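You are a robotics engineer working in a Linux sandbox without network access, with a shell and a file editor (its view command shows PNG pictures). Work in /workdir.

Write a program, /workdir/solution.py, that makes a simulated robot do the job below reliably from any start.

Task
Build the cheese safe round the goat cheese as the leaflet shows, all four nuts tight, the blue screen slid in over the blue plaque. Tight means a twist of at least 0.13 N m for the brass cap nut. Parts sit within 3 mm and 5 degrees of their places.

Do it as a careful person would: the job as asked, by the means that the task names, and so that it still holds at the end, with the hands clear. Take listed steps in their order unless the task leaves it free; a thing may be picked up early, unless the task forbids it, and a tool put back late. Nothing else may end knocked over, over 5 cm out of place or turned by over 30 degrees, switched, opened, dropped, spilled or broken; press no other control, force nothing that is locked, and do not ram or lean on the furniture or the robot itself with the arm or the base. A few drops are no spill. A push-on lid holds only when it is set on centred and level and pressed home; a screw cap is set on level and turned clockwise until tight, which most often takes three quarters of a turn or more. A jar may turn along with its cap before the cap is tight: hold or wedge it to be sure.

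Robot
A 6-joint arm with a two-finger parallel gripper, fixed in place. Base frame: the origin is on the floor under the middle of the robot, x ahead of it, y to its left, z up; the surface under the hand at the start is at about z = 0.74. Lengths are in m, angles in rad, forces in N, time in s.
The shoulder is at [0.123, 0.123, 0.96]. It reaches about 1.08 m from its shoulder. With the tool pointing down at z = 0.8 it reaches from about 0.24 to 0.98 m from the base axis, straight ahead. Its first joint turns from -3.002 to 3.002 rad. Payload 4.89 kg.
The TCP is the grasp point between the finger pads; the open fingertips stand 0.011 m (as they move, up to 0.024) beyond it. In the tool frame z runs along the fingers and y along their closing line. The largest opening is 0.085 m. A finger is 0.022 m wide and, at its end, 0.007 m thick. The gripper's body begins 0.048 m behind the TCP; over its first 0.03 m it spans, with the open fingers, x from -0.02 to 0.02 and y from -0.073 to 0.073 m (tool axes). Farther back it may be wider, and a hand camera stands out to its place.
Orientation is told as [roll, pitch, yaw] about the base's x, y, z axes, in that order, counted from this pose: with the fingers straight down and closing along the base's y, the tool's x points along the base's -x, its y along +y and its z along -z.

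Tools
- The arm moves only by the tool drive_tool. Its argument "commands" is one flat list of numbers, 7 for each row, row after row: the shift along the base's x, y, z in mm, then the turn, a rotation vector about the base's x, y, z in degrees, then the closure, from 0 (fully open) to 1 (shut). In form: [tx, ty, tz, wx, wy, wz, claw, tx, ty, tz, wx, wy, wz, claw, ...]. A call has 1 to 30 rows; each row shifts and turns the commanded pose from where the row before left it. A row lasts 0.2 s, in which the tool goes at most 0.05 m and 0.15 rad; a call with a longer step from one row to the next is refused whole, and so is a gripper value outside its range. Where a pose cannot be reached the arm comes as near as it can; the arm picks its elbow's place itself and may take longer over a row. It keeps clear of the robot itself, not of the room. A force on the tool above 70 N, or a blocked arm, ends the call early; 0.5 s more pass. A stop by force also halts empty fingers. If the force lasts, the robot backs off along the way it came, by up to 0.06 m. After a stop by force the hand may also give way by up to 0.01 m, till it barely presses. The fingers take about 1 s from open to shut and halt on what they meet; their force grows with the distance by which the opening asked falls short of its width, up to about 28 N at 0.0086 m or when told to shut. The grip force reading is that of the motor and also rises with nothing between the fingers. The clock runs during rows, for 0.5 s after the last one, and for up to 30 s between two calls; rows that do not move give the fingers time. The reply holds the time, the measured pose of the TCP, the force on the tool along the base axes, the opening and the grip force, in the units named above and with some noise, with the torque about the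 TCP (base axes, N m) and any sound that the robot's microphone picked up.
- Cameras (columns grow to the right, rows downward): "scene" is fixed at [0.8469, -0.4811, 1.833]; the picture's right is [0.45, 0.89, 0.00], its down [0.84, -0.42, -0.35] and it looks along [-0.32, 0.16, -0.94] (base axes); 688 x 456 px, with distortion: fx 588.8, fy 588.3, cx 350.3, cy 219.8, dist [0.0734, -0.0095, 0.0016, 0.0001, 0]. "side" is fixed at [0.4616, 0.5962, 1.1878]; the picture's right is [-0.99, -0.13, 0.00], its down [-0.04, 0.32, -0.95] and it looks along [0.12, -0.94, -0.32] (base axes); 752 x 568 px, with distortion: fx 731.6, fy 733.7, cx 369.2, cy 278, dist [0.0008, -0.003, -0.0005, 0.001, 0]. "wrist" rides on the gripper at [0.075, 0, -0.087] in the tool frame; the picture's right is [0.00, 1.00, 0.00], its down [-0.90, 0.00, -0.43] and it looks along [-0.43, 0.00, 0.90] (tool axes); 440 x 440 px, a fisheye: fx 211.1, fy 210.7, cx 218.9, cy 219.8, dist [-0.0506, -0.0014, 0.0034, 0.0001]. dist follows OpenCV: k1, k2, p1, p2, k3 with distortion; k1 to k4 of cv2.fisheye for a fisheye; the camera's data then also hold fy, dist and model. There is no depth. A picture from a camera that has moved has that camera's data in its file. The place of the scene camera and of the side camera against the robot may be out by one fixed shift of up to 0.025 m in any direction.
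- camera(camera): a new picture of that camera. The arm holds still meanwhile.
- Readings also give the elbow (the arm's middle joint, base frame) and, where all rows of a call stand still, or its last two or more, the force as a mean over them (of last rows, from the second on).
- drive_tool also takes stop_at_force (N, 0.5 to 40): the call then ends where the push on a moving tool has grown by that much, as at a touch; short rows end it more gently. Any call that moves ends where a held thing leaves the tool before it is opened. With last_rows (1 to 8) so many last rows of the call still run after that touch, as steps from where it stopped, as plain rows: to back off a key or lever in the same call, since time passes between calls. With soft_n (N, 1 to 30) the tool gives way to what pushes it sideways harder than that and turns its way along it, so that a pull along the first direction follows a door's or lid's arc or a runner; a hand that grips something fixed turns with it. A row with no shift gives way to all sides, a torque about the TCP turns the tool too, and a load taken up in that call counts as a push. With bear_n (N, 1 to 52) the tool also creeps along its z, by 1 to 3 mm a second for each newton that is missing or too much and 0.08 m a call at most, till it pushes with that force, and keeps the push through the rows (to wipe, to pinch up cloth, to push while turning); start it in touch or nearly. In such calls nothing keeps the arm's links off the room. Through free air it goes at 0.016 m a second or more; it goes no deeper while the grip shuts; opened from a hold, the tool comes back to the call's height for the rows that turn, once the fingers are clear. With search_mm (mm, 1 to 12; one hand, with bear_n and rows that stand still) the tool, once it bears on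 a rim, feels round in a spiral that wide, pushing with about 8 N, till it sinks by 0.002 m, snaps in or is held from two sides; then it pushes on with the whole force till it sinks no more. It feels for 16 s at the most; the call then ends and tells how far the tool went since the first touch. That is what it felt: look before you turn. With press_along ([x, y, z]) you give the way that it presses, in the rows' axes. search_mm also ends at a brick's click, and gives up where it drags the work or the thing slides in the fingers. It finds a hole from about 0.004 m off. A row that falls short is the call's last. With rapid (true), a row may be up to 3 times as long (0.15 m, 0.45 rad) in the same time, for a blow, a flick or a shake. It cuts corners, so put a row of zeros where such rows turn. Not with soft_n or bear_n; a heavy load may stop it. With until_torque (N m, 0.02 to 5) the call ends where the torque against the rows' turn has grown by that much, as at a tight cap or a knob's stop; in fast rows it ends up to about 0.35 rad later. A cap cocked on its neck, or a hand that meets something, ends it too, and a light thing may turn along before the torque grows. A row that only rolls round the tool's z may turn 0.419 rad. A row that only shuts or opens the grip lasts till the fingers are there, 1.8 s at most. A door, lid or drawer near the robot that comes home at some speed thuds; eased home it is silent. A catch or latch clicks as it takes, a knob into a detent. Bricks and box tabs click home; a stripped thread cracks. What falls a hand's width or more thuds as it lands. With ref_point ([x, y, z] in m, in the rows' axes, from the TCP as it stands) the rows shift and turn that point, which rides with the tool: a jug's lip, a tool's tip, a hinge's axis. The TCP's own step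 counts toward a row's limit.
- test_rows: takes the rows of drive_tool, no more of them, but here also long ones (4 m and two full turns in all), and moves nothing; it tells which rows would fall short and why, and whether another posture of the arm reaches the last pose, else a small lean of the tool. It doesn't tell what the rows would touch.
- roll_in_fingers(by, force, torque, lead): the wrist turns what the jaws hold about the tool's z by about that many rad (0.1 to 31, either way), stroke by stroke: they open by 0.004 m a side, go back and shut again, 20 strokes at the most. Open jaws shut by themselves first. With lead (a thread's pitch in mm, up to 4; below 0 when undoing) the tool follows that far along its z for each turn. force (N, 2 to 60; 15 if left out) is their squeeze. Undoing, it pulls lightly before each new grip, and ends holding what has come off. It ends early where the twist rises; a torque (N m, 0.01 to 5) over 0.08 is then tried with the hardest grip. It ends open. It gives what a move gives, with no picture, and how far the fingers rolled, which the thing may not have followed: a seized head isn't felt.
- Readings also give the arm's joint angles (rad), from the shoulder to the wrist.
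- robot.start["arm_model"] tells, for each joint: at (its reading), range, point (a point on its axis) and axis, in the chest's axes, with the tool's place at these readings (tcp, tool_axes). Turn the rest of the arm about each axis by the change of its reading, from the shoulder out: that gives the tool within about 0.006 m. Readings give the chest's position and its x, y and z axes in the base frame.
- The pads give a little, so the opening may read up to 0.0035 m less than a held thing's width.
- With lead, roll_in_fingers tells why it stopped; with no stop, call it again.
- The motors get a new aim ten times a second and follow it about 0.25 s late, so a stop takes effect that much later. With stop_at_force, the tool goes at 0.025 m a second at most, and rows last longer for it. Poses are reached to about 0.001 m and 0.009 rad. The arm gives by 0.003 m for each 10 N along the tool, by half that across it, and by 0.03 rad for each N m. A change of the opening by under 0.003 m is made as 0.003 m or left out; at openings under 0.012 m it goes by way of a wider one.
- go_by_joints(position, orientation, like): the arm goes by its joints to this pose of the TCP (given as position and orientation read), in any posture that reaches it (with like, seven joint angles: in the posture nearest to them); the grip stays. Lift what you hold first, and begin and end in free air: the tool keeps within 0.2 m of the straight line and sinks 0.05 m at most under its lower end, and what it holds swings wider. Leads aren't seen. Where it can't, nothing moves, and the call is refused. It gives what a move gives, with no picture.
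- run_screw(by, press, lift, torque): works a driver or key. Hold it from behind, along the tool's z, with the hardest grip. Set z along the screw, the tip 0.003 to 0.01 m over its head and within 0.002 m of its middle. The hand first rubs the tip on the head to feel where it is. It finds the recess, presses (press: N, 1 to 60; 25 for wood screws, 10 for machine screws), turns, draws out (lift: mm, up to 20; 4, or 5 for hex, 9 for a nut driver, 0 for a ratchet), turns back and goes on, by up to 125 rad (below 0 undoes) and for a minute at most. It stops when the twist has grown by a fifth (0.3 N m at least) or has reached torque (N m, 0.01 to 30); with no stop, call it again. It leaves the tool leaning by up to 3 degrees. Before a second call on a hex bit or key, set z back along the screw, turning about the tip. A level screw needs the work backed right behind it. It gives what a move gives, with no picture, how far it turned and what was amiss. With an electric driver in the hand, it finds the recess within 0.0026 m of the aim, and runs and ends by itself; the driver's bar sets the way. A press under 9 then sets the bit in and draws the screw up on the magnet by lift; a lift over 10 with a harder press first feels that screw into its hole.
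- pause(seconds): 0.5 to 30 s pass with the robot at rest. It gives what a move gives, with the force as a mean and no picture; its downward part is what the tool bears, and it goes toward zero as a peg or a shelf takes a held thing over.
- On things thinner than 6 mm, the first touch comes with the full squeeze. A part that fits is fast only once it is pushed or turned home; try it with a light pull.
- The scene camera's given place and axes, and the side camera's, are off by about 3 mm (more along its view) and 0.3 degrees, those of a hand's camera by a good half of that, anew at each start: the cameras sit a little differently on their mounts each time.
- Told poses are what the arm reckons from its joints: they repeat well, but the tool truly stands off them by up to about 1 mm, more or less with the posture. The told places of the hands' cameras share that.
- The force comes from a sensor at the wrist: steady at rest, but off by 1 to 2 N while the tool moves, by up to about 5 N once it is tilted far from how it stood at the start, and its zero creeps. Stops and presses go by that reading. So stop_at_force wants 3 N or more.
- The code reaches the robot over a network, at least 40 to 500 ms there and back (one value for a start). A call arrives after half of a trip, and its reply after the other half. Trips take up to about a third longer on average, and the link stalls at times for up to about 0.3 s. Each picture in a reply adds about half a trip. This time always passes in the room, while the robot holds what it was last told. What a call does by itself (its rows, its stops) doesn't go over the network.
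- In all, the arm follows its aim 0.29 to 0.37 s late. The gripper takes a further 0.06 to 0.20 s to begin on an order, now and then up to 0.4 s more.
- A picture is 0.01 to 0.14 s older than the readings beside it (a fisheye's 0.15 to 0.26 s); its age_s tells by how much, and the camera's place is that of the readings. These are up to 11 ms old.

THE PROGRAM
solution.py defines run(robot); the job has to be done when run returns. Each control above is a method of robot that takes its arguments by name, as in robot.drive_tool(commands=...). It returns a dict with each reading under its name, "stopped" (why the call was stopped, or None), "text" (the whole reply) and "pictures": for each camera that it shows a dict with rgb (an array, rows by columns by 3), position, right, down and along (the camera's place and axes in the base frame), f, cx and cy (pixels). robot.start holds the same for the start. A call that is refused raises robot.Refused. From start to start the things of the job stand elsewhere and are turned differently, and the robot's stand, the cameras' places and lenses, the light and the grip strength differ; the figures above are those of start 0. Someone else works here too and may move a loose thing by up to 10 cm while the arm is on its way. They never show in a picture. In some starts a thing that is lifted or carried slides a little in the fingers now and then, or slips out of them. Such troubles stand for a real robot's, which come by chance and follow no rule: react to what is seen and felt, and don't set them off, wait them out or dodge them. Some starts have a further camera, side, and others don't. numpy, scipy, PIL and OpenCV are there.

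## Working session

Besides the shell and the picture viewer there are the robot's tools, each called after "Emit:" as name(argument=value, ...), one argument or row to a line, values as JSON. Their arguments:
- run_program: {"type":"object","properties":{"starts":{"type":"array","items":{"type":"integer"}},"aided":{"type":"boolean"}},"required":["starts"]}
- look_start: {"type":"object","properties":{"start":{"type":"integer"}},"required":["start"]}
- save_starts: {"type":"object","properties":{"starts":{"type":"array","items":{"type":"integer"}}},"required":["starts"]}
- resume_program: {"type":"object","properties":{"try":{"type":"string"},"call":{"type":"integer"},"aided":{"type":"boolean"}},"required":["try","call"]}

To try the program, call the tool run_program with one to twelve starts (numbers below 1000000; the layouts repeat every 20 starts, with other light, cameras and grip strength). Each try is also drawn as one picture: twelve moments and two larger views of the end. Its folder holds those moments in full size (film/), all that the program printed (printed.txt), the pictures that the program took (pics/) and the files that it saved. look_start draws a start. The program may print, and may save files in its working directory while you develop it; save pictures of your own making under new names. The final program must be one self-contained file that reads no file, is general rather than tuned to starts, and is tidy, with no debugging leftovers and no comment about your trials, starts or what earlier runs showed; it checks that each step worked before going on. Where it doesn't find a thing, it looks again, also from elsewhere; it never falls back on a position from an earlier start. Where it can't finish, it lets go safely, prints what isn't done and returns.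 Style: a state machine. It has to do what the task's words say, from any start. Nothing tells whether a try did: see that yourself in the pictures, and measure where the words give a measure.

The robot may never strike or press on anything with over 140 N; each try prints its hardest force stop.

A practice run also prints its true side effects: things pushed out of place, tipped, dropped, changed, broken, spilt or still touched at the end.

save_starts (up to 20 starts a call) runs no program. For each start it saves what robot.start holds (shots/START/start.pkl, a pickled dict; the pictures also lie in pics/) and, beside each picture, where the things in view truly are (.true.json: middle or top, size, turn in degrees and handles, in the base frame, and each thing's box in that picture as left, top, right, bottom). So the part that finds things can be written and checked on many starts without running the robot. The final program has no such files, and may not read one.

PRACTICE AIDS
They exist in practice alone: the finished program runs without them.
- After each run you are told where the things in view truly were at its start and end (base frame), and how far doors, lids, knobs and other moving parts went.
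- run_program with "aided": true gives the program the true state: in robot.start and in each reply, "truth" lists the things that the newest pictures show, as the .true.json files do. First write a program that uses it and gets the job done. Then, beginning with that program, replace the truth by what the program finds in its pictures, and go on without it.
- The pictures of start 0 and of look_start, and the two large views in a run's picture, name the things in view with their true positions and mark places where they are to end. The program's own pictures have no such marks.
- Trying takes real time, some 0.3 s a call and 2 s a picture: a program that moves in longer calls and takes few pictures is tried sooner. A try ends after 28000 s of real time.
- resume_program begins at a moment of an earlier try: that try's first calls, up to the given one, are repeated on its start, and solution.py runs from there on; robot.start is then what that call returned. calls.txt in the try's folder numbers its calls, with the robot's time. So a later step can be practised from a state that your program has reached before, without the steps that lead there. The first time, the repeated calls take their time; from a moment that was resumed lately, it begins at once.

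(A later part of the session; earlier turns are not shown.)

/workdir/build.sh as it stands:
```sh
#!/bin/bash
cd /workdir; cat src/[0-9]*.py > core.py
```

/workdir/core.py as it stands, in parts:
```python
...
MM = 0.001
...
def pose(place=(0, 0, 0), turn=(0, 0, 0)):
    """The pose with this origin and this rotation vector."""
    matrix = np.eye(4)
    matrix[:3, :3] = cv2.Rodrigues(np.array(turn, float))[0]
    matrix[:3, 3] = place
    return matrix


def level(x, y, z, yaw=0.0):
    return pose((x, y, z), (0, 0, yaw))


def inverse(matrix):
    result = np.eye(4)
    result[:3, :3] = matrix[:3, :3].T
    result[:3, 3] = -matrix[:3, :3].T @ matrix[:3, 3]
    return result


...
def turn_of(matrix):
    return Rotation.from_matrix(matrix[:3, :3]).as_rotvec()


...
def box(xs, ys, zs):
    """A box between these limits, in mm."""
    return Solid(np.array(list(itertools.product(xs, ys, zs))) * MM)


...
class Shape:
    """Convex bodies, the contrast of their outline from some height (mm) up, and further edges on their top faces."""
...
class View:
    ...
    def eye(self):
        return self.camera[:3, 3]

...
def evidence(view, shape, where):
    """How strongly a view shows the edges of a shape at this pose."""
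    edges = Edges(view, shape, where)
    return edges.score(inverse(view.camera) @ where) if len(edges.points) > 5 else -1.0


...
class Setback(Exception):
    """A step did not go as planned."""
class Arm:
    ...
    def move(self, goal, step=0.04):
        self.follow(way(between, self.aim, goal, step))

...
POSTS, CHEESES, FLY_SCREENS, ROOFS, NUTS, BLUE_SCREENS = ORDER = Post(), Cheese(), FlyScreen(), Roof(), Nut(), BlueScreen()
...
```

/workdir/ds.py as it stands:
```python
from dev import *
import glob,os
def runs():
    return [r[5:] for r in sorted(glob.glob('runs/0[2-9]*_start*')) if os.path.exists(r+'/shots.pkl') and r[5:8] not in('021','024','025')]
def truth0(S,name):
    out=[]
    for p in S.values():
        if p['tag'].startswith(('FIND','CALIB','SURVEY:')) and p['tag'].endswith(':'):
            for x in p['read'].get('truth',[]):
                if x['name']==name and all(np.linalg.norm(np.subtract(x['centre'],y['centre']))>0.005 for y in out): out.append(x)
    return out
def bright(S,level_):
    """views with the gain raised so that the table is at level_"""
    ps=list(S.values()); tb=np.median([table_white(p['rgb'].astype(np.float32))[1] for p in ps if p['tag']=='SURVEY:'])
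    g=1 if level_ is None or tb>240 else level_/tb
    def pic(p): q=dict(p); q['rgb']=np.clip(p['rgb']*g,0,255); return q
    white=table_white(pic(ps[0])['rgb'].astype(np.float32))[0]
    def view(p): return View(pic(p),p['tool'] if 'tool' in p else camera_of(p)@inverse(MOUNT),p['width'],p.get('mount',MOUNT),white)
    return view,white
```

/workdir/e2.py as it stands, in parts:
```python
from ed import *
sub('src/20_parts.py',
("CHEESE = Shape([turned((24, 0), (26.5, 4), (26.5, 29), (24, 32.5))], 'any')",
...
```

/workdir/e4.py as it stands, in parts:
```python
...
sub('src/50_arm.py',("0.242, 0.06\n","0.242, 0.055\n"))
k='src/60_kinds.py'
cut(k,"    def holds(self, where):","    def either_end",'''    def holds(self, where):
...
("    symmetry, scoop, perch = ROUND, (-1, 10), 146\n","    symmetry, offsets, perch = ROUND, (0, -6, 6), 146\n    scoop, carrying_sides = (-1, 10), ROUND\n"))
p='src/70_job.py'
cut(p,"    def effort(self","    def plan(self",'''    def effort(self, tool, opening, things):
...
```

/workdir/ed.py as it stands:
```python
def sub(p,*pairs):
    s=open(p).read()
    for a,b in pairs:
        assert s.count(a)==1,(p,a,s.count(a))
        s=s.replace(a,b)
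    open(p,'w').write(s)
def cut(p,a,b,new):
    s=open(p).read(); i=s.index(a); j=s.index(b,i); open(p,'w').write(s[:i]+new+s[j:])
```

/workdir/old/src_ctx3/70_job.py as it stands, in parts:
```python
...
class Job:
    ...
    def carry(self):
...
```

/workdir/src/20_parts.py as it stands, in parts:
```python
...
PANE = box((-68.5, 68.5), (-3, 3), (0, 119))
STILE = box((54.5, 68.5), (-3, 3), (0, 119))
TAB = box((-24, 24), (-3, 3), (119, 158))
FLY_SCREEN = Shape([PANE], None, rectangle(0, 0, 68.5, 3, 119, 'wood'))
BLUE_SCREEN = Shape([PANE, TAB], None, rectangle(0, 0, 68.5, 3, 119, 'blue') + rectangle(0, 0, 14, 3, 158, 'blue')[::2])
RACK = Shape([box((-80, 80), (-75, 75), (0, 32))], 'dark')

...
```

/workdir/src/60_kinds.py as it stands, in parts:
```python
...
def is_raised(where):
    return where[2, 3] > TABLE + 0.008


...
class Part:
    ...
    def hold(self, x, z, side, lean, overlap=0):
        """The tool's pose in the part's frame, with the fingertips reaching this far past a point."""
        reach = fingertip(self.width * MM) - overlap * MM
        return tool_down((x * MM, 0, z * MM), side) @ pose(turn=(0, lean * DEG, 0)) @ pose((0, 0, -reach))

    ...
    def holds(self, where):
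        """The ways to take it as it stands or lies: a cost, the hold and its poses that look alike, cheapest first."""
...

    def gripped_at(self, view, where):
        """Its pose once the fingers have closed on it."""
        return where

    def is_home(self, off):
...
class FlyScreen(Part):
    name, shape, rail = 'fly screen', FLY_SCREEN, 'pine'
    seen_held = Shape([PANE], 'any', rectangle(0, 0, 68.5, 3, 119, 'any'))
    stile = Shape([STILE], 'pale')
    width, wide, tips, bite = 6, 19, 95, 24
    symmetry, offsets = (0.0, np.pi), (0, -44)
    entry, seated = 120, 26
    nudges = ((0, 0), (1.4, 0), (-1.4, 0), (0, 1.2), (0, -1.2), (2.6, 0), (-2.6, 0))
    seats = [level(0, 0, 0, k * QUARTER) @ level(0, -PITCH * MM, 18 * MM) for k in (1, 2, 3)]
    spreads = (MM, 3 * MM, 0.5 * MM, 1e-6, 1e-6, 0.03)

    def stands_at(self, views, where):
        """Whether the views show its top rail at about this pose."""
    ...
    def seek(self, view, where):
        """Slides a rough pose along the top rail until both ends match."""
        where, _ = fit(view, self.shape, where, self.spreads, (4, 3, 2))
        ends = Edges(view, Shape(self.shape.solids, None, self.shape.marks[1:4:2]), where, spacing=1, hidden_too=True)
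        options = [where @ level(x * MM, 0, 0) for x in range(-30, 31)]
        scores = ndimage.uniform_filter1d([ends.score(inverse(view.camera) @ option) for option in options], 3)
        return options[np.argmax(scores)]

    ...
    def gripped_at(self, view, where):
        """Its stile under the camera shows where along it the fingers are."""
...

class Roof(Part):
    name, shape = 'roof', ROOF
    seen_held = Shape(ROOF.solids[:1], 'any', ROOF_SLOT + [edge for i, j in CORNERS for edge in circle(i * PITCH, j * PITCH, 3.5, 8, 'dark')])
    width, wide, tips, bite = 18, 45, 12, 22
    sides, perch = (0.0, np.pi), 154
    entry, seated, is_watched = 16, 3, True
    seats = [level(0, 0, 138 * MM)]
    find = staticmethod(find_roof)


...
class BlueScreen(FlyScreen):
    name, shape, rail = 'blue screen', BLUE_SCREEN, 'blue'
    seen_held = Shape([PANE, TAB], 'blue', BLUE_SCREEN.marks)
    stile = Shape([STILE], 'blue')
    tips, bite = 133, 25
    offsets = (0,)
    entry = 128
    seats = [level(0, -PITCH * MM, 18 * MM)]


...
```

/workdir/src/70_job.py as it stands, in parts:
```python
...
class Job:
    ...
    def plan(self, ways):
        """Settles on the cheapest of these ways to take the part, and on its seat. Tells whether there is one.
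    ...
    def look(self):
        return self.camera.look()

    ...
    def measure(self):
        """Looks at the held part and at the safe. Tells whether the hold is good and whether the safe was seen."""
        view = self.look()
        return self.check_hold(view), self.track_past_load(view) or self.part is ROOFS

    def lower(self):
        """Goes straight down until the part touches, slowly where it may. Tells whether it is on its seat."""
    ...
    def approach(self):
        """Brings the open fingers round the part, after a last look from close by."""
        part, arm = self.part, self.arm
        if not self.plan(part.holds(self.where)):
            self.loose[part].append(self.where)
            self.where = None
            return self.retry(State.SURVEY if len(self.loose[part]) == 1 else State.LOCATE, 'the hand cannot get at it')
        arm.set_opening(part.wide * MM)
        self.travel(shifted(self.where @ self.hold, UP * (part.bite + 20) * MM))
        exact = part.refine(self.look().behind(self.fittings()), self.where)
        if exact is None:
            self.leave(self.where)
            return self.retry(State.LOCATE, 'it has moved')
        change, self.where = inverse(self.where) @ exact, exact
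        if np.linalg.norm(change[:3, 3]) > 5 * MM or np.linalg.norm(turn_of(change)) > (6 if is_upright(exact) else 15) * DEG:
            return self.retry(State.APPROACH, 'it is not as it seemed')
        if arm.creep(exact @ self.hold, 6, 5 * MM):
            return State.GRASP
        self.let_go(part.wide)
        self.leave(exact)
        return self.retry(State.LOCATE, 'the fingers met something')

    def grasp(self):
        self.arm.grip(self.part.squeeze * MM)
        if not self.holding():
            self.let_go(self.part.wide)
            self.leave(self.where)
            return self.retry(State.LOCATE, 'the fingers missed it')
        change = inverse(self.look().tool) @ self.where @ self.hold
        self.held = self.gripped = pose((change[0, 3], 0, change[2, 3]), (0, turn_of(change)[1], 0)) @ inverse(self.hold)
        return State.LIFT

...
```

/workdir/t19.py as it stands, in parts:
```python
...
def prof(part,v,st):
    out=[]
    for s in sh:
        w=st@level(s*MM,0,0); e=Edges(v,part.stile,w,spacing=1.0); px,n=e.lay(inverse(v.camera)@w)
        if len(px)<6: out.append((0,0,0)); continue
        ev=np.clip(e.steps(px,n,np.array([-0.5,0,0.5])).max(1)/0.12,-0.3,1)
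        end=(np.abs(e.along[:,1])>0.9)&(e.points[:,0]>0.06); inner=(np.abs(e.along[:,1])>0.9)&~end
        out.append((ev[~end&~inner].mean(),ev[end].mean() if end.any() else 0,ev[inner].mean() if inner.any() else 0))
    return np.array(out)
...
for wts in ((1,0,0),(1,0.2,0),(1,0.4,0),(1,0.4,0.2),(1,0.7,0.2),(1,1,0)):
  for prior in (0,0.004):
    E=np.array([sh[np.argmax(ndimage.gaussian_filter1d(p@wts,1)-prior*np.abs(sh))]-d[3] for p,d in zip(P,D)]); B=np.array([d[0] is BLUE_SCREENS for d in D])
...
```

```bash
cd /workdir && sed -i 's/ev=np.clip(e.steps(px,n,np.array(\[-0.5,0,0.5\])).max(1)\/0.12,-0.3,1)/ev=np.clip(e.steps(px,n,np.array([-1,0,1])).max(1)\/0.35,-0.3,1)/; s/for wts in .*/for wts in ((1,0,0),(1,0.1,0),(1,0.2,0),(1,0.2,0.2),(1,0.4,0.2),(1,0.4,0.5)):/; s/(0,0.004)/(0,0.002)/' t19.py && python3 t19.py
```

```text
(1, 0, 0) 0 fly bad [-32.  -2. -14.  -2.  -2.  -5. -22. -27.  -3.  -3.  -7.  -2.  -3.  -3.  -2.  -3.  -3.  -4.  -6.  -3.  -3.  -2.  -3.  -3.  -3.  -3.  -3.  -3.  -2.  -4.  -2.] blue bad [-29.  -5. -28.  -2.  -5.  -4.  -7.  -2.  -7. -10. -28.  -2.] bias -1.2 -6.0 101 12
(1, 0, 0) 0.002 fly bad [ -4.  -2.  -5.  -2.  -2.  -5. -14.  -3.  -3.  -7.  -2.  -3.  -3.  -2.  -3.  -3.  -4.  -6.  -2.  -3.  -2.  -3.  -3.  -2.  -3.  -3.  -2.] blue bad [-10.  -5. -26.  -5.  -4.  -6.  -6.  -9.  -7.  -2.] bias -0.9 -5.5 101 12
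(1, 0.1, 0) 0 fly bad [ -5.  -6.  -2.  -5. -32.  -5.  -4.  -6.  -8.  -2.  -3.  -2.  -3.  -4.  -6.  -3.  -2.  -3.  -2.  -2.] blue bad [ -5.  -5. -28.  -5.  -6.  -7.  -3.  -7.  -9.  -8.] bias -0.7 -5.5 101 12
(1, 0.1, 0) 0.002 fly bad [ -5.  -5.  -2.  -5. -14.  -5.  -4.  -6.  -7.  -2.  -3.  -2.  -3.  -4.  -3.  -2.  -3.  -2.  -2.] blue bad [-5. -5. -5. -5. -6. -7. -6. -5. -7.] bias -0.5 -5.2 101 12
(1, 0.2, 0) 0 fly bad [ -5.  -6.  -2.  -5. -32.  -6.  -6.  -4.  -7.  -8.  -2.  -3.  -9.  -3.  -4.  -3. -10.  -3.  -2.  -5.] blue bad [-5. -5. -5. -5. -6. -7. -4. -7. -5. -8.] bias -0.6 -5.2 101 12
(1, 0.2, 0) 0.002 fly bad [-5. -5. -5. -2. -6. -6. -4. -6. -8. -3. -3. -4. -3. -9. -3. -2. -5.] blue bad [-5. -5. -5. -5. -6. -7. -6. -5. -7.] bias -0.5 -5.0 101 12
(1, 0.2, 0.2) 0 fly bad [ -5.  -6. -32.  -4.  -7.  -8.  -3. -10.  -2.] blue bad [-5. -5. -6. -5. -6. -7. -6. -6. -7.] bias -0.0 -5.5 101 12
(1, 0.2, 0.2) 0.002 fly bad [-5. -6. -3. -4. -6. -8. -2. -2.] blue bad [-5. -5. -5. -5. -6. -7. -6. -6. -7.] bias -0.0 -5.2 101 12
(1, 0.4, 0.2) 0 fly bad [ -5.  -6.  -2.  -8.  -6.  -5.  -7.  -8.  -3.  -9. -10. -11.  -5.  -5.] blue bad [-5. -5. -6. -6. -7. -7. -6. -5. -7.] bias -0.1 -5.5 101 12
(1, 0.4, 0.2) 0.002 fly bad [ -5.  -6.  -2.  -8.  -5.  -7.  -8.  -2.  -9. -10. -11.  -2.  -5.] blue bad [-5. -5. -5. -5. -6. -7. -6. -5. -7.] bias -0.0 -5.2 101 12
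(1, 0.4, 0.5) 0 fly bad [ -5.  -6.  -2.  -8.  -5.  -8. -10.  -2.  -5.] blue bad [-5. -5. -7. -6. -7. -7. -6. -6. -7.] bias 0.0 -5.8 101 12
(1, 0.4, 0.5) 0.002 fly bad [ -5.  -6.  -2.  -5.  -8. -10.  -2.  -5.] blue bad [-5. -5. -5. -6. -7. -7. -6. -6.] bias 0.1 -4.9 101 12
```

```bash
cd /workdir && cat > t20.py <<'E'
exec(open('t19.py').read().split('sh=np')[0])
sh=np.arange(-30,30,0.5)
B=np.array([d[0] is BLUE_SCREENS for d in D])
for cb,cf in (('any','any'),('blue','pale')):
    SH={BLUE_SCREENS:Shape([STILE],cb),FLY_SCREENS:Shape([STILE],cf)}
    P=[np.array([evidence(v,SH[part],st@level(s*MM,0,0)) for s in sh]) for part,v,st,t in D]
    for prior in (0,0.003,0.006):
        E=np.array([sh[np.argmax(ndimage.gaussian_filter1d(p,1)-prior*np.abs(sh))]-d[3] for p,d in zip(P,D)])
        print(cb,cf,prior,'fly bad',E[~B][np.abs(E[~B])>1.7].round(0),'blue',E[B].round(0),'bias %.1f'%(np.median(E[~B])))
E
python3 t20.py
```

```text
any any 0 fly bad [-8. -3.] blue [-2. -5. -1.  1. -0.  1.  0. -0. -7. -0. -1. -1.] bias -0.3
any any 0.003 fly bad [-3.] blue [-2. -4. -1.  1. -0.  1.  0. -0.  0. -0. -1. -1.] bias -0.2
any any 0.006 fly bad [] blue [ 0. -4. -1.  1. -0.  1.  0.  0.  0. -0. -1. -1.] bias -0.1
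blue pale 0 fly bad [-8. -2. -3. -5.] blue [-30. -31.  -8.   1.  -6.  -6.  -9.   1.  -7.  -6. -30.  -1.] bias 0.2
blue pale 0.003 fly bad [-2. -3. -2.] blue [-3. -3. -7.  1. -6. -6. -6.  1. -6.  0. -1. -1.] bias 0.2
blue pale 0.006 fly bad [-2. -3. -2.] blue [-1. -2. -1.  1.  0. -6.  0.  1. -5. -0. -1. -1.] bias 0.2
```

```bash
cd /workdir && python3 - <<'E'
from ed import *
cut('src/60_kinds.py',"""    def gripped_at(self, view, where):
        \"\"\"Its stile""","""

class Roof""","""    def miss(self, view, where):
        \"\"\"Out of its slot it can shift lengthwise, which shows on its stile under the camera.\"\"\"
        side = level(0, 0, 0, np.pi * (carry(inverse(where), view.eye)[0] < 0))
        if not is_raised(where) or carry(inverse(where @ side), view.eye)[0] > 0.1:
            return np.eye(4)
        shifts = np.arange(-30, 30, 0.5)
        scores = [evidence(view, STILE, where @ side @ level(shift * MM, 0, 0)) - 0.006 * abs(shift) for shift in shifts]
        return level(side[0, 0] * shifts[np.argmax(ndimage.gaussian_filter1d(scores, 1))] * MM, 0, 0)
""")
sub('src/60_kinds.py',("    stile = Shape([STILE], 'pale')\n",""),("    stile = Shape([STILE], 'blue')\n",""),
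("""    def gripped_at(self, view, where):
        \"\"\"Its pose once the fingers have closed on it.\"\"\"
        return where
""","""    def miss(self, view, where):
        \"\"\"Its true pose from the one assumed, as seen once the fingers have closed on it.\"\"\"
        return np.eye(4)
"""))
sub('src/20_parts.py',("STILE = box((54.5, 68.5), (-3, 3), (0, 119))\n",""),("RACK = Shape","STILE = Shape([box((54.5, 68.5), (-3, 3), (0, 119))], 'any')\nRACK = Shape"))
sub('src/70_job.py',("""        change = inverse(self.look().tool) @ self.where @ self.hold
        self.held = self.gripped = pose((change[0, 3], 0, change[2, 3]), (0, turn_of(change)[1], 0)) @ inverse(self.hold)
""","""        view = self.look()
        change, miss = inverse(view.tool) @ self.where @ self.hold, self.part.miss(view, self.where)
        self.held = self.gripped = pose((change[0, 3], 0, change[2, 3]), (0, turn_of(change)[1], 0)) @ inverse(self.hold) @ miss
"""),
("""        part, arm = self.part, self.arm
        arm.move(self.where @ part.hold(0, part.tips, 0, 0), 0.008)
        where = part.seek(self.look(), self.where)
        if not self.plan([(cost, hold, [where]) for cost, hold, _ in part.holds(where)]):
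            raise Setback('the hand cannot get at it')
        arm.move(self.where @ self.hold, 0.008)
""","""        if not self.plan([(cost, hold, [self.where]) for cost, hold, _ in self.part.holds(self.where)]):
            raise Setback('the hand cannot get at it')
        self.arm.move(self.where @ self.hold, 0.008)
"""))
E
./build.sh; grep -n "fly screen\|SCREEN" runs/027_start100/log.txt | grep -v "^.*lower\|OFF" | sed -n 1,200p | grep -n "DROP\|RETRY\|==" | sed -n '8,75p' | cut -c1-110 | awk -F: '{print $3 $4 $5}' | tr '\n' ';' | sed 's/fly screen//g; s/== //g'
```

```text
VERIFY call 211 t 547;CHOOSE call 213 t 550;LOCATE call 213 t 550;APPROACH call 215 t 554;GRASP call 218 t 561;LIFT call 220 t 563;ALIGN call 222 t 566;   RETRY  ALIGN -> RECOVER #223 stopped in row 5 the held thing left the tool; the commanded;   DROP  from [784.96 -53.39 166.27] origin [785.25 -53.11] base [ 535.01 -333.28] t 5.5;RECOVER call 224 t 568;CHOOSE call 228 t 577;LOCATE call 228 t 577;APPROACH call 230 t 582;GRASP call 233 t 588;LIFT call 235 t 590;ALIGN call 237 t 593;SLIDE_IN call 242 t 608;RELEASE call 246 t 625;VERIFY call 248 t 629;CHOOSE call 250 t 632;LOCATE call 250 t 632;APPROACH call 252 t 637;GRASP call 256 t 650;LIFT call 258 t 652;   RETRY  LIFT -> PARK #260 it has to be gripped anew;PARK call 260 t 655;SQUARE_UP call 264 t 669;GRASP call 267 t 675;LIFT call 269 t 677;ALIGN call 271 t 680;SLIDE_IN call 280 t 705;   RETRY  SLIDE_IN -> PARK #317 it does not go in;PARK call 317 t 761;SQUARE_UP call 320 t 776;GRASP call 323 t 779;LIFT call 325 t 782;ALIGN call 327 t 784;SLIDE_IN call 332 t 799;   RETRY  SLIDE_IN -> PARK #360 it does not go in;PARK call 360 t 843;SQUARE_UP call 363 t 857;GRASP call 366 t 861;LIFT call 368 t 863;   RETRY  LIFT -> RECOVER #369 stopped in row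 7 the held thing left the tool; the commanded ;   DROP  from [778.39 -69.08  65.42] origin [778.21 -69.04] base [ 534.18 -338.52] t 2.6;RECOVER call 370 t 865;CHOOSE call 374 t 874;LOCATE call 374 t 874;APPROACH call 376 t 878;GRASP call 379 t 884;LIFT call 381 t 886;ALIGN call 383 t 889;SLIDE_IN call 388 t 903;RELEASE call 393 t 922;VERIFY call 395 t 926;CHOOSE call 397 t 929;
```

```bash
cd /workdir && ls && wc -l src/*.py && cat mk.sh build.sh ev.sh
```

```text
__pycache__
build.sh
cal004.pkl
cam0.py
core.py
dev.py
devjob.py
devshim.py
ds.py
e1.py
e2.py
e3.py
e4.py
ed.py
ev.sh
g1.pkl
g1.py
g2.py
l1.py
l2.py
l3.py
l4.py
lg.sh
lib0.py
mk.sh
old
pics
runs
s1.py
shots
solution.py
src
start0
t1.py
t10.py
t11.py
t12.py
t13.py
t14.py
t15.py
t16.py
t17.py
t18.py
t19.py
t2.py
t20.py
t3.py
t4.py
t5.py
t6.py
t7.py
t8.py
t9.py
t_aim.py
t_b.py
t_c.py
t_cal.py
t_l.py
t_pl.py
t_r.py
t_s.py
t_s2.py
t_s3.py
truth.py
v
vw.py
x1.py
x2.py
x3.py
x_twist.py
  191 src/10_geometry.py
   73 src/20_parts.py
  368 src/30_vision.py
  267 src/40_detect.py
  231 src/50_arm.py
  204 src/60_kinds.py
  612 src/70_job.py
 1946 total
#!/bin/bash
cd /workdir; ./build.sh; (cat core.py devshim.py; echo "RESUME=${1:-None}"; cat devjob.py $2) > solution.py; python3 -m py_compile solution.py
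#!/bin/bash
cd /workdir; cat src/[0-9]*.py > core.py
#!/bin/bash
for d in "$@"; do echo "#### $d"; grep -E '^   (RETRY|SLID|MISS|DROP|NOW|SKIP|SCREEN|plan|stock|NOTE)|heard|Traceback|Error' runs/$d/log.txt | sed 's/array//; s/true-est/te/; s/ \+/ /g; s/the commanded.*//' | awk '{k=$1 $2 $3 $4; if(k==p && ($1=="RETRY"||$1=="SCREEN")) n++; else n=0; p=k; if(n<2) print}' | cut -c1-${W:-150}; done
```

```bash
cd /workdir && cat src/70_job.py
```

```text
# ---------------------------------------------------------------- the job

State = enum.Enum('State', 'FIND_BASE CALIBRATE SURVEY FIND_PLAQUE CHOOSE LOCATE APPROACH GRASP LIFT ALIGN INSERT SLIDE_IN '
                           'RELEASE FASTEN VERIFY PARK SQUARE_UP RECOVER FINISH GIVE_UP END')

HEADROOM = 0.195  # over the table; clears everything but the leaflet
TWISTS = (0.2, 0.2, 0.2, 0.175, 0.175, 0.155)  # N m asked of a nut in turn; a weak grip slips before the first
ENGAGED = 15      # rad that a nut turns at least on a well-started thread
PATIENCE = 70     # setbacks allowed between one part and the next; one that calls for a search counts as five


class Job:
    """The state machine. Each state is a method that returns the next state."""

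    def __init__(self, robot):
        self.arm = Arm(robot)
        self.camera = HandCamera(self.arm)
        self.floor = TABLE
        self.base = self.rack = self.leaflet = self.ground = None
        self.is_oriented = False
        self.loose = {part: [] for part in ORDER}   # poses of the parts that are still to be fetched
        self.fitted = {part: {} for part in ORDER}  # poses on the base, by slot
        self.part = self.where = None               # the kind in work, and where that part last stood
        self.hold = self.slot = self.seat = None    # the plan for it
        self.held = self.gripped = None             # its pose in the tool's frame, now and when it was gripped
        self.nudge = (0, 0)                         # how many mm beside its seat it is aimed
        self.turned = 0.0                           # how far the nut in work has been screwed on
        self.setbacks = 0

    def run(self):
        state = State.FIND_BASE
        while state is not State.END:
            state = self.step(state)

    def step(self, state):
        try:
            return getattr(self, state.name.lower())()
        except (Setback, self.arm.robot.Refused) as reason:
            return State.END if state is State.GIVE_UP else self.retry(State.RECOVER, reason)

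    def retry(self, state, reason):
        """Counts a setback and goes on with this state, unless there have been too many."""
        print(f'{self.part.name if self.part else "base"}: {reason}')
        self.setbacks += 5 if state in (State.FIND_BASE, State.SURVEY) else 1
        return state if self.setbacks <= PATIENCE else State.GIVE_UP

    # ------------------------------------------------ what is known

    def fittings(self):
        """The parts put on the base, as (shape, pose) pairs."""
        return [(part.shape, self.base @ seat) for part in ORDER for seat in self.fitted[part].values()]

    def kit(self):
        """The safe, the rack and the loose parts, without the one in work."""
        rack = [] if self.rack is None else [(RACK, self.rack)]
        return [(BASE_WITH_RODS, self.base)] + self.fittings() + rack + [(part.shape, where) for part in ORDER for where in self.loose[part]]

    def obstacles(self):
        return self.kit() + ([] if self.leaflet is None else [(LEAFLET, self.leaflet)])

    def open_seats(self, part):
        return [slot for slot in range(len(part.seats)) if slot not in self.fitted[part]]

    def on_safe(self, where):
        return np.abs((inverse(self.base) @ where)[:2, 3]).max() < 0.11

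    def in_rack(self, where):
        return self.rack is not None and apart(where, self.rack) < 0.075 and is_upright(where) and where[2, 3] < self.floor + 0.02

    def leave(self, where):
        """Notes that the part in work is loose again, and is the next to be fetched."""
        self.loose[self.part].insert(0, where)
        self.where = self.held = None

    def done(self, seat):
        """Notes that the part in work is in its place."""
        self.fitted[self.part][self.slot] = seat
        self.where, self.setbacks = None, 0
        return State.CHOOSE

    def spot(self, part, views, centre, half, wanted):
        """Further parts of a kind in these views. If too few stand on the table, it also looks for fallen ones."""
        tall = [thing for thing in self.kit() if thing[0] not in (NUT, CHEESE, ROOF) or self.on_safe(thing[1])]
        views = [view.behind(tall) for view in views]
        found = [where for where in part.find(views, centre, half, self.floor)
                 if not self.on_safe(where) and all(apart(where, known) > 0.015 for known in self.loose[part])]
        if len(found) < wanted and part is self.part:
            views = [view.behind((part.shape, where) for where in found) for view in views]
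            found += part.find_fallen(views, centre, half, self.floor)
            if part.perch:
                found += filter(self.on_safe, part.find(views, self.base[:3, 3], 0.11, self.floor + part.perch * MM))
        return found

    def track_rack(self, views, centre, half):
        """Finds the rack again and moves the screens in it along."""
        filled = [self.rack is None or any(apart(where, rack_slot(self.rack, slot)) < 0.019 for where in self.loose[part])
                  for slot, part in enumerate(RACKED)]
        rack = find_rack(views, centre, half, self.floor, filled)
        if rack is None:
            return
        for part in set(RACKED):
            is_short = len(self.loose[part]) < len(self.open_seats(part))
            slots = [(filled[slot], rack_slot(rack, slot)) for slot in range(4) if RACKED[slot] is part]
            self.loose[part] = ([where for where in self.loose[part] if not self.in_rack(where)]
                                + [where for is_filled, where in slots if is_filled or is_short and part.stands_at(views, where)])
        self.rack = rack

    def track_safe(self, view):
        """Refines the base's pose from a view of it or of its roof. Tells whether it was seen."""
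        shape, seat = (ROOF_TOP, self.fitted[ROOFS][0]) if self.fitted[ROOFS] else (BASE_TOP, np.eye(4))
        view = view.behind(thing for thing in self.fittings() if thing[0] is not ROOF)
        where, share = fit(view, shape, self.base @ seat, (3 * MM, 3 * MM, 2 * MM, 1e-6, 1e-6, 0.03), (4, 3, 2))
        if share > 0.6:
            self.base = level(*(where @ inverse(seat))[:2, 3], self.floor, yaw_of(where @ inverse(seat)))
        return share > 0.6

    def refind_safe(self):
        """Looks for the safe from above, where it was and round about."""
        view = self.look_down(self.base[:3, 3], 0.32, bearing(self.base[:3, 3]) + np.sin(2.4 * self.setbacks))
        if self.track_safe(view):
            return
        seat = self.fitted[ROOFS].get(0)
        found = (find_base([view], self.base[:3, 3], 0.15, self.floor) if seat is None
                 else find_roof([view], self.base[:3, 3], 0.15, self.floor + seat[2, 3]))
        for where in found:
            self.base = level(*where[:2, 3], self.floor, yaw_of(self.base) + wrap(yaw_of(where) - yaw_of(self.base), QUARTER))

    # ------------------------------------------------ planning

    def effort(self, tool, opening, things):
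        """How awkward it is to bring the hand straight down to a pose; infinite if that cannot be done."""
        outline = np.vstack([gripper_shape(opening * MM).points, WRIST.points])
        if not attainable(tool) or carry(tool, outline)[:, 2].min() < self.floor + 1.5 * MM:
            return np.inf
        room = 0.015
        for rise in (0, 0.03, 0.07, 0.13):
            room = min(room, room_for(shifted(tool, UP * rise), opening * MM, things, room))
            if room < 2.5 * MM:
                return np.inf
        return (0.015 - room) / (3 * MM) + abs(twist_of(tool)) / 3

    def plan(self, ways):
        """Settles on the cheapest of these ways to take the part, and on its seat. Tells whether there is one.

        Where no hold serves for putting it in as well, there is no seat, and the part is to be parked and gripped anew.
        """
        part, things = self.part, self.obstacles()
        best = (np.inf,)
        for cost, hold, alike in ways:
            if cost >= best[0]:
                break
            detour = 20 * is_upright(alike[0])
            pick, where = min(((self.effort(where @ hold, part.wide, things), where) for where in alike), key=lambda pair: pair[0])
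            if cost + pick + detour < best[0]:
                best = (cost + pick + detour, where, hold, None, None)
            if cost + pick >= best[0] or not is_upright(where) or not is_centred(hold):
                continue
            for slot, turn in itertools.product(self.open_seats(part), part.symmetry):
                seat = part.seats[slot] @ level(0, 0, 0, turn)
                total = cost + pick + self.effort(self.base @ seat @ hold, part.width + 10, things)
                if total < best[0]:
                    best = (total, where, hold, slot, seat)
        if best[0] < np.inf:
            self.where, self.hold, self.slot, self.seat = best[1:]
        return best[0] < np.inf

    def parking_place(self, posture, holds):
        """A pose of the part on the table, in this posture, with room for it and for the hand in these holds."""
        places = plan_grid(self.base[:3, 3], 0.6, 0.02, self.floor + 0.01).reshape(-1, 3)
        reach = np.linalg.norm(places[:, :2], axis=1)
        places, shape, things = places[(reach > 0.42) & (reach < 0.8)], self.part.shape, self.obstacles()
        room = np.minimum(distances(places, things), 0.02 - self.ground.distance(places))
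        merit = np.minimum(room, shape.radius + 0.07) - 0.1 * np.linalg.norm(places - self.arm.aim[:3, 3], axis=1)

        def cost(where):
            space = min(gap((shape, where), things, 0.06), 0.04 - self.ground.distance(carry(where, shape.points)).max())
            if space < 0.012:
                return np.inf
            return max(self.effort(where @ hold, self.part.wide, things) for hold in holds) - space / (10 * MM)

        for place in places[np.argsort(-merit)[self.setbacks % 4:160:4]]:
            options = [level(*place[:2], self.floor, yaw) @ posture for yaw in turns(15)]
            costs = [cost(where) + 0.5 * np.linalg.norm(turn_of(inverse(self.arm.aim) @ where @ holds[0])) for where in options]
            if min(costs) < 3:
                return options[np.argmin(costs)]
        raise Setback('there is no room to put it down')

    # ------------------------------------------------ moving and looking

    def look(self):
        return self.camera.look()

    def room_at(self, tool, things):
        """How near the arm, the hand and its load come to these things, up to 3 cm."""
        if self.held is None:
            return room_for(tool, WIDEST, things, 0.03)
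        return min(room_for(tool, self.part.width * MM, things, 0.03), gap((self.part.shape, tool @ self.held), things))

    def near_leaflet(self, tool):
        return self.leaflet is not None and self.room_at(tool, [(LEAFLET, self.leaflet)]) < 0.025

    def cruising_height(self):
        """The tool's height at which it and its load pass over the things on the table."""
        if self.held is None:
            return self.floor + HEADROOM + 0.025
        points = carry(self.held, self.part.shape.points)
        hanging = points[:, 2] if self.part is ROOFS else np.linalg.norm(points, axis=1)
        return self.floor + HEADROOM + hanging.max()

    def travel(self, goal):
        height = self.cruising_height()
        poses = self.arm.route(goal, height)
        if any(self.near_leaflet(tool) for tool in poses if tool[2, 3] > height - MM):
            poses = self.arm.route(goal, height + 0.11)
        self.arm.follow(poses)

    def skim(self, goal):
        """Carries the part at the goal's height where that way is clear, so that it would not fall far."""
        poses, things = self.arm.route(goal, goal[2, 3]), self.obstacles()
        needed = min(0.015, self.room_at(self.arm.aim, things), self.room_at(goal, things)) - MM
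        if all(attainable(tool) and self.room_at(tool, things) > needed for tool in poses):
            self.arm.follow(poses)
        else:
            self.travel(goal)

    def look_down(self, place, height, yaw=None):
        """A picture from over a place, with the tool at least this high over the table."""
        swing = swing_at(place)
        twist = np.clip(wrap(swing - (bearing(place) if yaw is None else yaw)), -2.6, 2.6)
        tool = tool_down((place[0], place[1], self.floor + height), swing - twist)
        while self.near_leaflet(within_reach(tool)):
            tool = shifted(tool, UP * 0.03)
        self.travel(tool)
        return self.look()

    def look_at(self, place, height, yaw):
        """A picture from nearly straight over a place, with the hand beside it."""
        return self.look_down(place + 0.03 * heading(yaw), height, yaw)

    # ------------------------------------------------ the part in the hand

    def holding(self):
        askew = 8 * (self.part is NUTS and not is_upright(self.where))
        return self.arm.is_squeezing and -2.5 < self.arm.opening / MM - self.part.width < 2.5 + askew

    def check_hold(self, view):
        """Updates the part's pose in the hand. Tells whether it is still held well enough to be put in."""
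        if not self.holding():
            raise Setback('it has left the fingers')
        if self.part.is_watched:
            self.held = fit_held(view, self.part.seen_held, self.held, self.part.bite * MM)
        change = self.held @ inverse(self.gripped)
        return np.linalg.norm(change[:3, 3]) < self.part.leeway * MM and np.linalg.norm(turn_of(change)) < 5 * DEG

    def tool_at(self, height):
        """The tool's pose that has the held part this many mm over its seat."""
        return self.base @ self.seat @ level(*np.multiply((*self.nudge, height), MM)) @ inverse(self.held)

    def height(self):
        """How many mm the held part is over its seat."""
        return (inverse(self.base @ self.seat) @ self.arm.told @ self.held)[2, 3] / MM

    def aim_at(self, height):
        self.arm.settle(self.tool_at(height), self.held[:3, 3])

    def track_past_load(self, view):
        return self.track_safe(view.behind([(self.part.shape, view.tool @ self.held)]))

    def measure(self):
        """Looks at the held part and at the safe. Tells whether the hold is good and whether the safe was seen."""
        view = self.look()
        return self.check_hold(view), self.track_past_load(view) or self.part is ROOFS

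    def lower(self):
        """Goes straight down until the part touches, slowly where it may. Tells whether it is on its seat."""
        for mark, step in ((self.part.entry - 17, 1), (8, 3), (-5, 1)):
            if -5 <= mark < self.height() - 1:
                if not self.arm.creep(shifted(self.arm.aim, UP * (mark - self.height()) * MM), 3.5, step * MM):
                    break
        if not self.holding():
            raise Setback('it has left the fingers')
        return self.height() < self.part.seated

    def back_off(self, height):
        """Rises to a height over the seat, looks at the part and the safe again and aims anew."""
< truncated lines 288-320 >
...self.held), UP + rest[:3, 0] * (not is_centred(inverse(self.held)))
        start = shifted(tool, slant * 0.045)
        self.skim(start)
        arm.creep(shifted(tool, slant * -8 * MM), 4, 2 * MM)
        return level(*(arm.told @ self.held)[:2, 3], rest[2, 3], yaw_of(rest))

    def seen_at(self, view):
        """The part's pose from its seat, or None if the view does not show it there."""
        part, seat = self.part, self.base @ self.seat
        spreads = (3 * MM, 3 * MM, 1e-6) if part is CHEESES else (0.7 * MM, 0.7 * MM, 4 * MM)
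        fits = [fit(view.behind(self.fittings()), part.seen_held, seat @ level(0, 0, z * MM), (*spreads, 1e-6, 1e-6, 0.01), (4, 3, 2))
                for z in ((0,) if part in (CHEESES, NUTS) else (0, 8, 16, 24))]
        where, share = max(fits, key=lambda pair: pair[1] - pair[0][2, 3] * 5)
        return inverse(seat) @ where if share > 0.6 else None

    # ------------------------------------------------ states

    def find_base(self):
        for station in [self.arm.aim[:3, 3]] + [0.6 * heading(angle) for angle in (-0.6, 0.1, -1.2, 0.7)]:
            for self.base in find_base([self.look_down(station, 0.38)], station, 0.6, self.floor):
                return State.CALIBRATE
        return State.GIVE_UP

    def calibrate(self):
        """Measures the base, the table's height and the hand camera's place on the tool."""
        centre = self.base[:3, 3]
        self.travel(tool_down(centre + UP * 0.32, bearing(centre)))
        shots = [self.camera.shoot()]
        for base in find_base([self.camera.develop(*shots[0])], centre, 0.15, self.floor):
            for twist in (135, 45, -45, -135):
                self.arm.follow(self.arm.route(tool_down(base[:3, 3] + UP * 0.19, swing_at(base[:3, 3]) - twist * DEG), 0))
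                shots.append(self.camera.shoot())
            mount, base, share = calibrate([self.camera.develop(*shot) for shot in shots], base)
            if share > 0.8:
                self.camera.mount, self.base, self.floor, self.is_oriented = mount, base, base[2, 3], False
                return State.SURVEY
        return self.retry(State.FIND_BASE, 'its pictures do not agree')

    def survey(self):
        """Looks over the table, from more places if something is missing or an earlier search was in vain."""
        centre, views = self.base[:3, 3], []
        radius = np.clip(np.linalg.norm(centre[:2]) + 0.1, 0.55, 0.72)
        middle = bearing(centre) + 0.12 * np.sin(2.4 * self.setbacks)
        wanted = {part: len(self.open_seats(part)) for part in ORDER if self.open_seats(part)}
        for outward, sweep in ((0, (0.55, 0, -0.55)), (-0.17, (-0.9, -0.3, 0.3, 0.9)), (0.13, (0.8, 0.3, -0.3, -0.8))):
            views += [self.look_down((radius + outward) * heading(middle + turn), 0.38) for turn in sweep]
            if self.leaflet is None:
                self.leaflet = find_leaflet(views, centre + 0.3 * heading(bearing(centre)), 0.35, self.floor)
            self.track_rack(views, centre, 0.6)
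            for part in wanted:
                self.loose[part] = [where for where in self.loose[part] if part in RACKED and is_upright(where)]
                self.loose[part] += self.spot(part, views, centre, 0.65, wanted[part] - len(self.loose[part]))
            if self.setbacks < 10 and all(len(self.loose[part]) >= count for part, count in wanted.items()):
                break
        if self.ground is None:
            corners = np.vstack([carry(where, shape.points) for shape, where in self.kit() if shape is not NUT])
            self.ground = Solid([(x, y, self.floor + z) for x, y, _ in corners for z in (-1, 1)])
        return State.CHOOSE if self.is_oriented else State.FIND_PLAQUE

    def find_plaque(self):
        """Turns the base's frame so that the plaque lies on its -y side."""
        sides = [self.base @ level(0, 0, 0, k * QUARTER) for k in range(4)]
        possible = []
        for side in sorted(sides, key=lambda side: side[:2, 1] @ self.base[:2, 3], reverse=True):
            view = self.look_down(carry(side, (0, -0.15, 0)), 0.225, yaw_of(side) + QUARTER)
            mark = plaque_mark(view.behind(self.obstacles()[1:]), side)
            if mark is None or mark > 0.12:
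                possible.append(side)
            if mark is not None and mark > 0.3:
                possible = [side]
                break
        if len(possible) != 1:
            return self.retry(State.FIND_BASE, 'its plaque is not seen')
        self.base, self.is_oriented = possible[0], True
        return State.CHOOSE

    def choose(self):
        self.part = next((part for part in ORDER if self.open_seats(part)), None)
        if self.part is None:
            return State.FINISH
        return State.LOCATE if self.loose[self.part] else self.retry(State.SURVEY, 'none is seen')

    def locate(self):
        """Looks at the next part from above, and round about in case it has been moved."""
        part, expected = self.part, self.loose[self.part][0]
        place = part.middle(expected)
        is_screen = part in RACKED and is_upright(expected)
        yaw = bearing(place) + (wrap(yaw_of(expected) - bearing(place), np.pi) if is_screen else 0)
        view = self.look_at(place, 0.32 if self.on_safe(expected) and part is ROOFS else 0.225, yaw)
        if is_screen and self.in_rack(expected):
            self.track_rack([view], self.rack[:3, 3], 0.12)
        found = [self.loose[part].pop(0)] if self.loose[part] else []
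        if is_screen:
            found = [part.seek(view, where) for where in found]
        elif not self.on_safe(expected):
            found = sorted(self.spot(part, [view], place, 0.13, 1), key=lambda where: np.linalg.norm(part.middle(where) - place))
        self.where = part.refine(view.behind(self.fittings()), found[0]) if found else None
        self.seat = None
        return self.retry(State.SURVEY, 'it is not where it was') if self.where is None else State.APPROACH

    def approach(self):
        """Brings the open fingers round the part, after a last look from close by."""
        part, arm = self.part, self.arm
        if not self.plan(part.holds(self.where)):
            self.loose[part].append(self.where)
            self.where = None
            return self.retry(State.SURVEY if len(self.loose[part]) == 1 else State.LOCATE, 'the hand cannot get at it')
        arm.set_opening(part.wide * MM)
        self.travel(shifted(self.where @ self.hold, UP * (part.bite + 20) * MM))
        exact = part.refine(self.look().behind(self.fittings()), self.where)
        if exact is None:
            self.leave(self.where)
            return self.retry(State.LOCATE, 'it has moved')
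        change, self.where = inverse(self.where) @ exact, exact
        if np.linalg.norm(change[:3, 3]) > 5 * MM or np.linalg.norm(turn_of(change)) > (6 if is_upright(exact) else 15) * DEG:
            return self.retry(State.APPROACH, 'it is not as it seemed')
        if arm.creep(exact @ self.hold, 6, 5 * MM):
            return State.GRASP
        self.let_go(part.wide)
        self.leave(exact)
        return self.retry(State.LOCATE, 'the fingers met something')

    def grasp(self):
        self.arm.grip(self.part.squeeze * MM)
        if not self.holding():
            self.let_go(self.part.wide)
            self.leave(self.where)
            return self.retry(State.LOCATE, 'the fingers missed it')
        view = self.look()
        change, miss = inverse(view.tool) @ self.where @ self.hold, self.part.miss(view, self.where)
        self.held = self.gripped = pose((change[0, 3], 0, change[2, 3]), (0, turn_of(change)[1], 0)) @ inverse(self.hold) @ miss
        return State.LIFT

    def lift(self):
        """Lifts the part. A nut on the safe is tried with a light pull first, as it may be on its thread."""
        start = self.arm.aim
        if self.part is NUTS and self.on_safe(self.where) and not self.arm.creep(shifted(start, UP * 8 * MM), 4, MM):
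            self.arm.move(start)
            self.slot = min(self.open_seats(NUTS), key=lambda slot: apart(self.base @ NUTS.seats[slot], self.where))
            self.seat = NUTS.seats[self.slot]
            return State.RELEASE
        self.turned = 0.0
        self.arm.rise(0.035, 0.012)
        if not self.check_hold(self.look()):
            return self.retry(State.PARK, 'it has slid in the fingers')
        return self.retry(State.PARK, 'it has to be gripped anew') if self.seat is None else State.ALIGN

    def align(self):
        """Brings the part over its seat, close above the place where it enters."""
        self.nudge = (0, 0)
        tool = self.tool_at(0)
        if self.part is not CHEESES or apart(tool, self.arm.aim) > 0.015:
            self.travel(shifted(tool, UP * max(self.cruising_height() - tool[2, 3], (self.part.entry + 30) * MM)))
        is_held_well, is_seen = self.measure()
        if not is_seen:
            self.refind_safe()
            return self.retry(State.ALIGN, 'the safe has moved')
        if is_held_well:
            self.arm.move(self.tool_at(self.height()), 0.01)
            is_free = self.arm.creep(self.tool_at(self.part.entry + 5), 3.5, 3 * MM)
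            if not is_free and self.height() < self.part.seated:
                return State.RELEASE
            is_held_well = is_free and self.measure()[0]
        if not is_held_well:
            return self.retry(State.PARK, 'it has slid in the fingers')
        self.aim_at(self.part.entry + 5)
        return State.SLIDE_IN if self.part in RACKED or self.part is POSTS else State.INSERT

    def slide_in(self):
        """Lowers a screen into its grooves, or a post over its rod. Bearing down would shift it in the fingers, so it is tried spot by spot."""
        part = self.part
        for nudge in (*part.nudges, None):
            if self.lower():
                if self.height() > 2 and part in RACKED:
                    self.arm.creep(self.tool_at(-2), 10, MM)
                return State.RELEASE
            if part is POSTS and self.height() < part.entry - 6:
                return State.INSERT
            if nudge is not None:
                self.nudge = nudge
                self.back_off(max(self.height() + 3, part.entry + 5))
        return self.retry(State.PARK, 'it does not go in')

    def insert(self):
        """Lowers the part to its seat; where it catches, aims anew and feels for the way in."""
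        for width in (1.5, 2, 2.5, 3):
            if self.lower():
                return State.RELEASE
            self.back_off(self.height() + 3)
            if not self.lower():
                self.arm.feel_in(width)
                self.check_hold(self.look())
        return State.RELEASE if self.lower() else self.retry(State.PARK, 'it does not go in')

    def release(self):
        self.where = self.base @ self.seat
        if self.part is not NUTS:
            self.let_go(self.part.width + 12)
            return State.VERIFY
        self.arm.grip(28 * MM)
        self.held = None
        return State.FASTEN

    def fasten(self):
        """Turns the nut that sits on its stud until it is tight. One that binds at once is turned back off."""
        arm, is_tight = self.arm, False
        place = carry(self.where, NUTS.hold(0, NUTS.tips + 5.5, 0, 0)[:3, 3])
        arm.settle(tool_down(place, yaw_of(arm.aim)), np.array([0, 0, 0.015]))
        for twist in TWISTS:
            rolled, is_tight = arm.roll(by=24, force=15, torque=twist, lead=0.8)
            self.turned += rolled
            if is_tight or not rolled:
                break
        if is_tight and self.turned < ENGAGED:
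            arm.roll(by=-self.turned - 6, force=30, lead=-0.8)
        self.let_go(28)
        if not is_tight or self.turned < ENGAGED:
            return State.VERIFY
        self.track_safe(self.look_at(self.base[:3, 3], 0.26, yaw_of(arm.aim)).behind([(NUT, self.where)]))
        return self.done(self.seat)

    def verify(self):
        """Looks whether the part is in its place, from further sides if need be."""
        part, yaw = self.part, yaw_of(self.arm.aim)
        seat = self.base @ self.seat
        for place, turn in ((self.base[:3, 3], 0), (seat[:3, 3], 0), (seat[:3, 3], QUARTER), (seat[:3, 3], -QUARTER)):
            view = self.look_at(place, 0.26, yaw + turn)
            if part is not ROOFS:
                self.track_safe(view.behind([(part.shape, seat)]))
            off = self.seen_at(view)
            if off is not None:
                break
        self.where = None
        if off is None:
            return self.retry(State.SURVEY, 'it is not on its seat')
        if part is NUTS or not part.is_home(off):
            self.leave(self.base @ self.seat @ off)
            return self.retry(State.LOCATE, 'it is not home')
        return self.done(self.seat @ level(*np.clip(off[:2, 3], -0.8 * MM, 0.8 * MM), 0) if part is ROOFS else self.seat)

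    def park(self):
        """Puts the held part down on the table, to be gripped anew."""
        rest = self.set_down()
        if self.part in RACKED:
            self.arm.grip(15 * MM)
            self.where, self.held = rest, None
            return State.SQUARE_UP
        self.let_go(self.part.wide)
        self.leave(rest)
        return State.LOCATE

    def square_up(self):
        """Moves the open fingers along a standing screen to a new hold, without leaving it."""
        if not self.plan([(cost, hold, [self.where]) for cost, hold, _ in self.part.holds(self.where)]):
            raise Setback('the hand cannot get at it')
        self.arm.move(self.where @ self.hold, 0.008)
        return State.GRASP

    def recover(self):
        """Gets clear after an unforeseen stop, or after the part has left the fingers."""
        arm = self.arm
        if self.held is not None:
            if self.holding():
                return State.PARK
            under = arm.aim @ self.held
            if apart(under, self.where) > 0.03:
                self.where = level(*self.part.middle(under)[:2], self.floor, yaw_of(under))
        self.let_go(max(arm.opening / MM, self.part.width + 12 if self.part else 0))
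        if not self.is_oriented:
            return State.FIND_BASE
        self.refind_safe()
        if self.where is not None and self.seat is not None and apart(self.where, self.base @ self.seat) < 0.02:
            return State.VERIFY
        if self.where is not None:
            self.leave(self.where)
        return State.CHOOSE

    def finish(self):
        self.arm.rise(0.08)
        print('The cheese safe is built.')
        return State.END

    def give_up(self):
        print('Not done: ' + ', '.join(f'{len(self.open_seats(part))} x {part.name}' for part in ORDER if self.open_seats(part)))
        if self.held is not None and self.holding():
            self.set_down()
            self.let_go(self.part.wide)
        self.arm.rise(0.05)
        return State.END


def run(robot):
    Job(robot).run()
```

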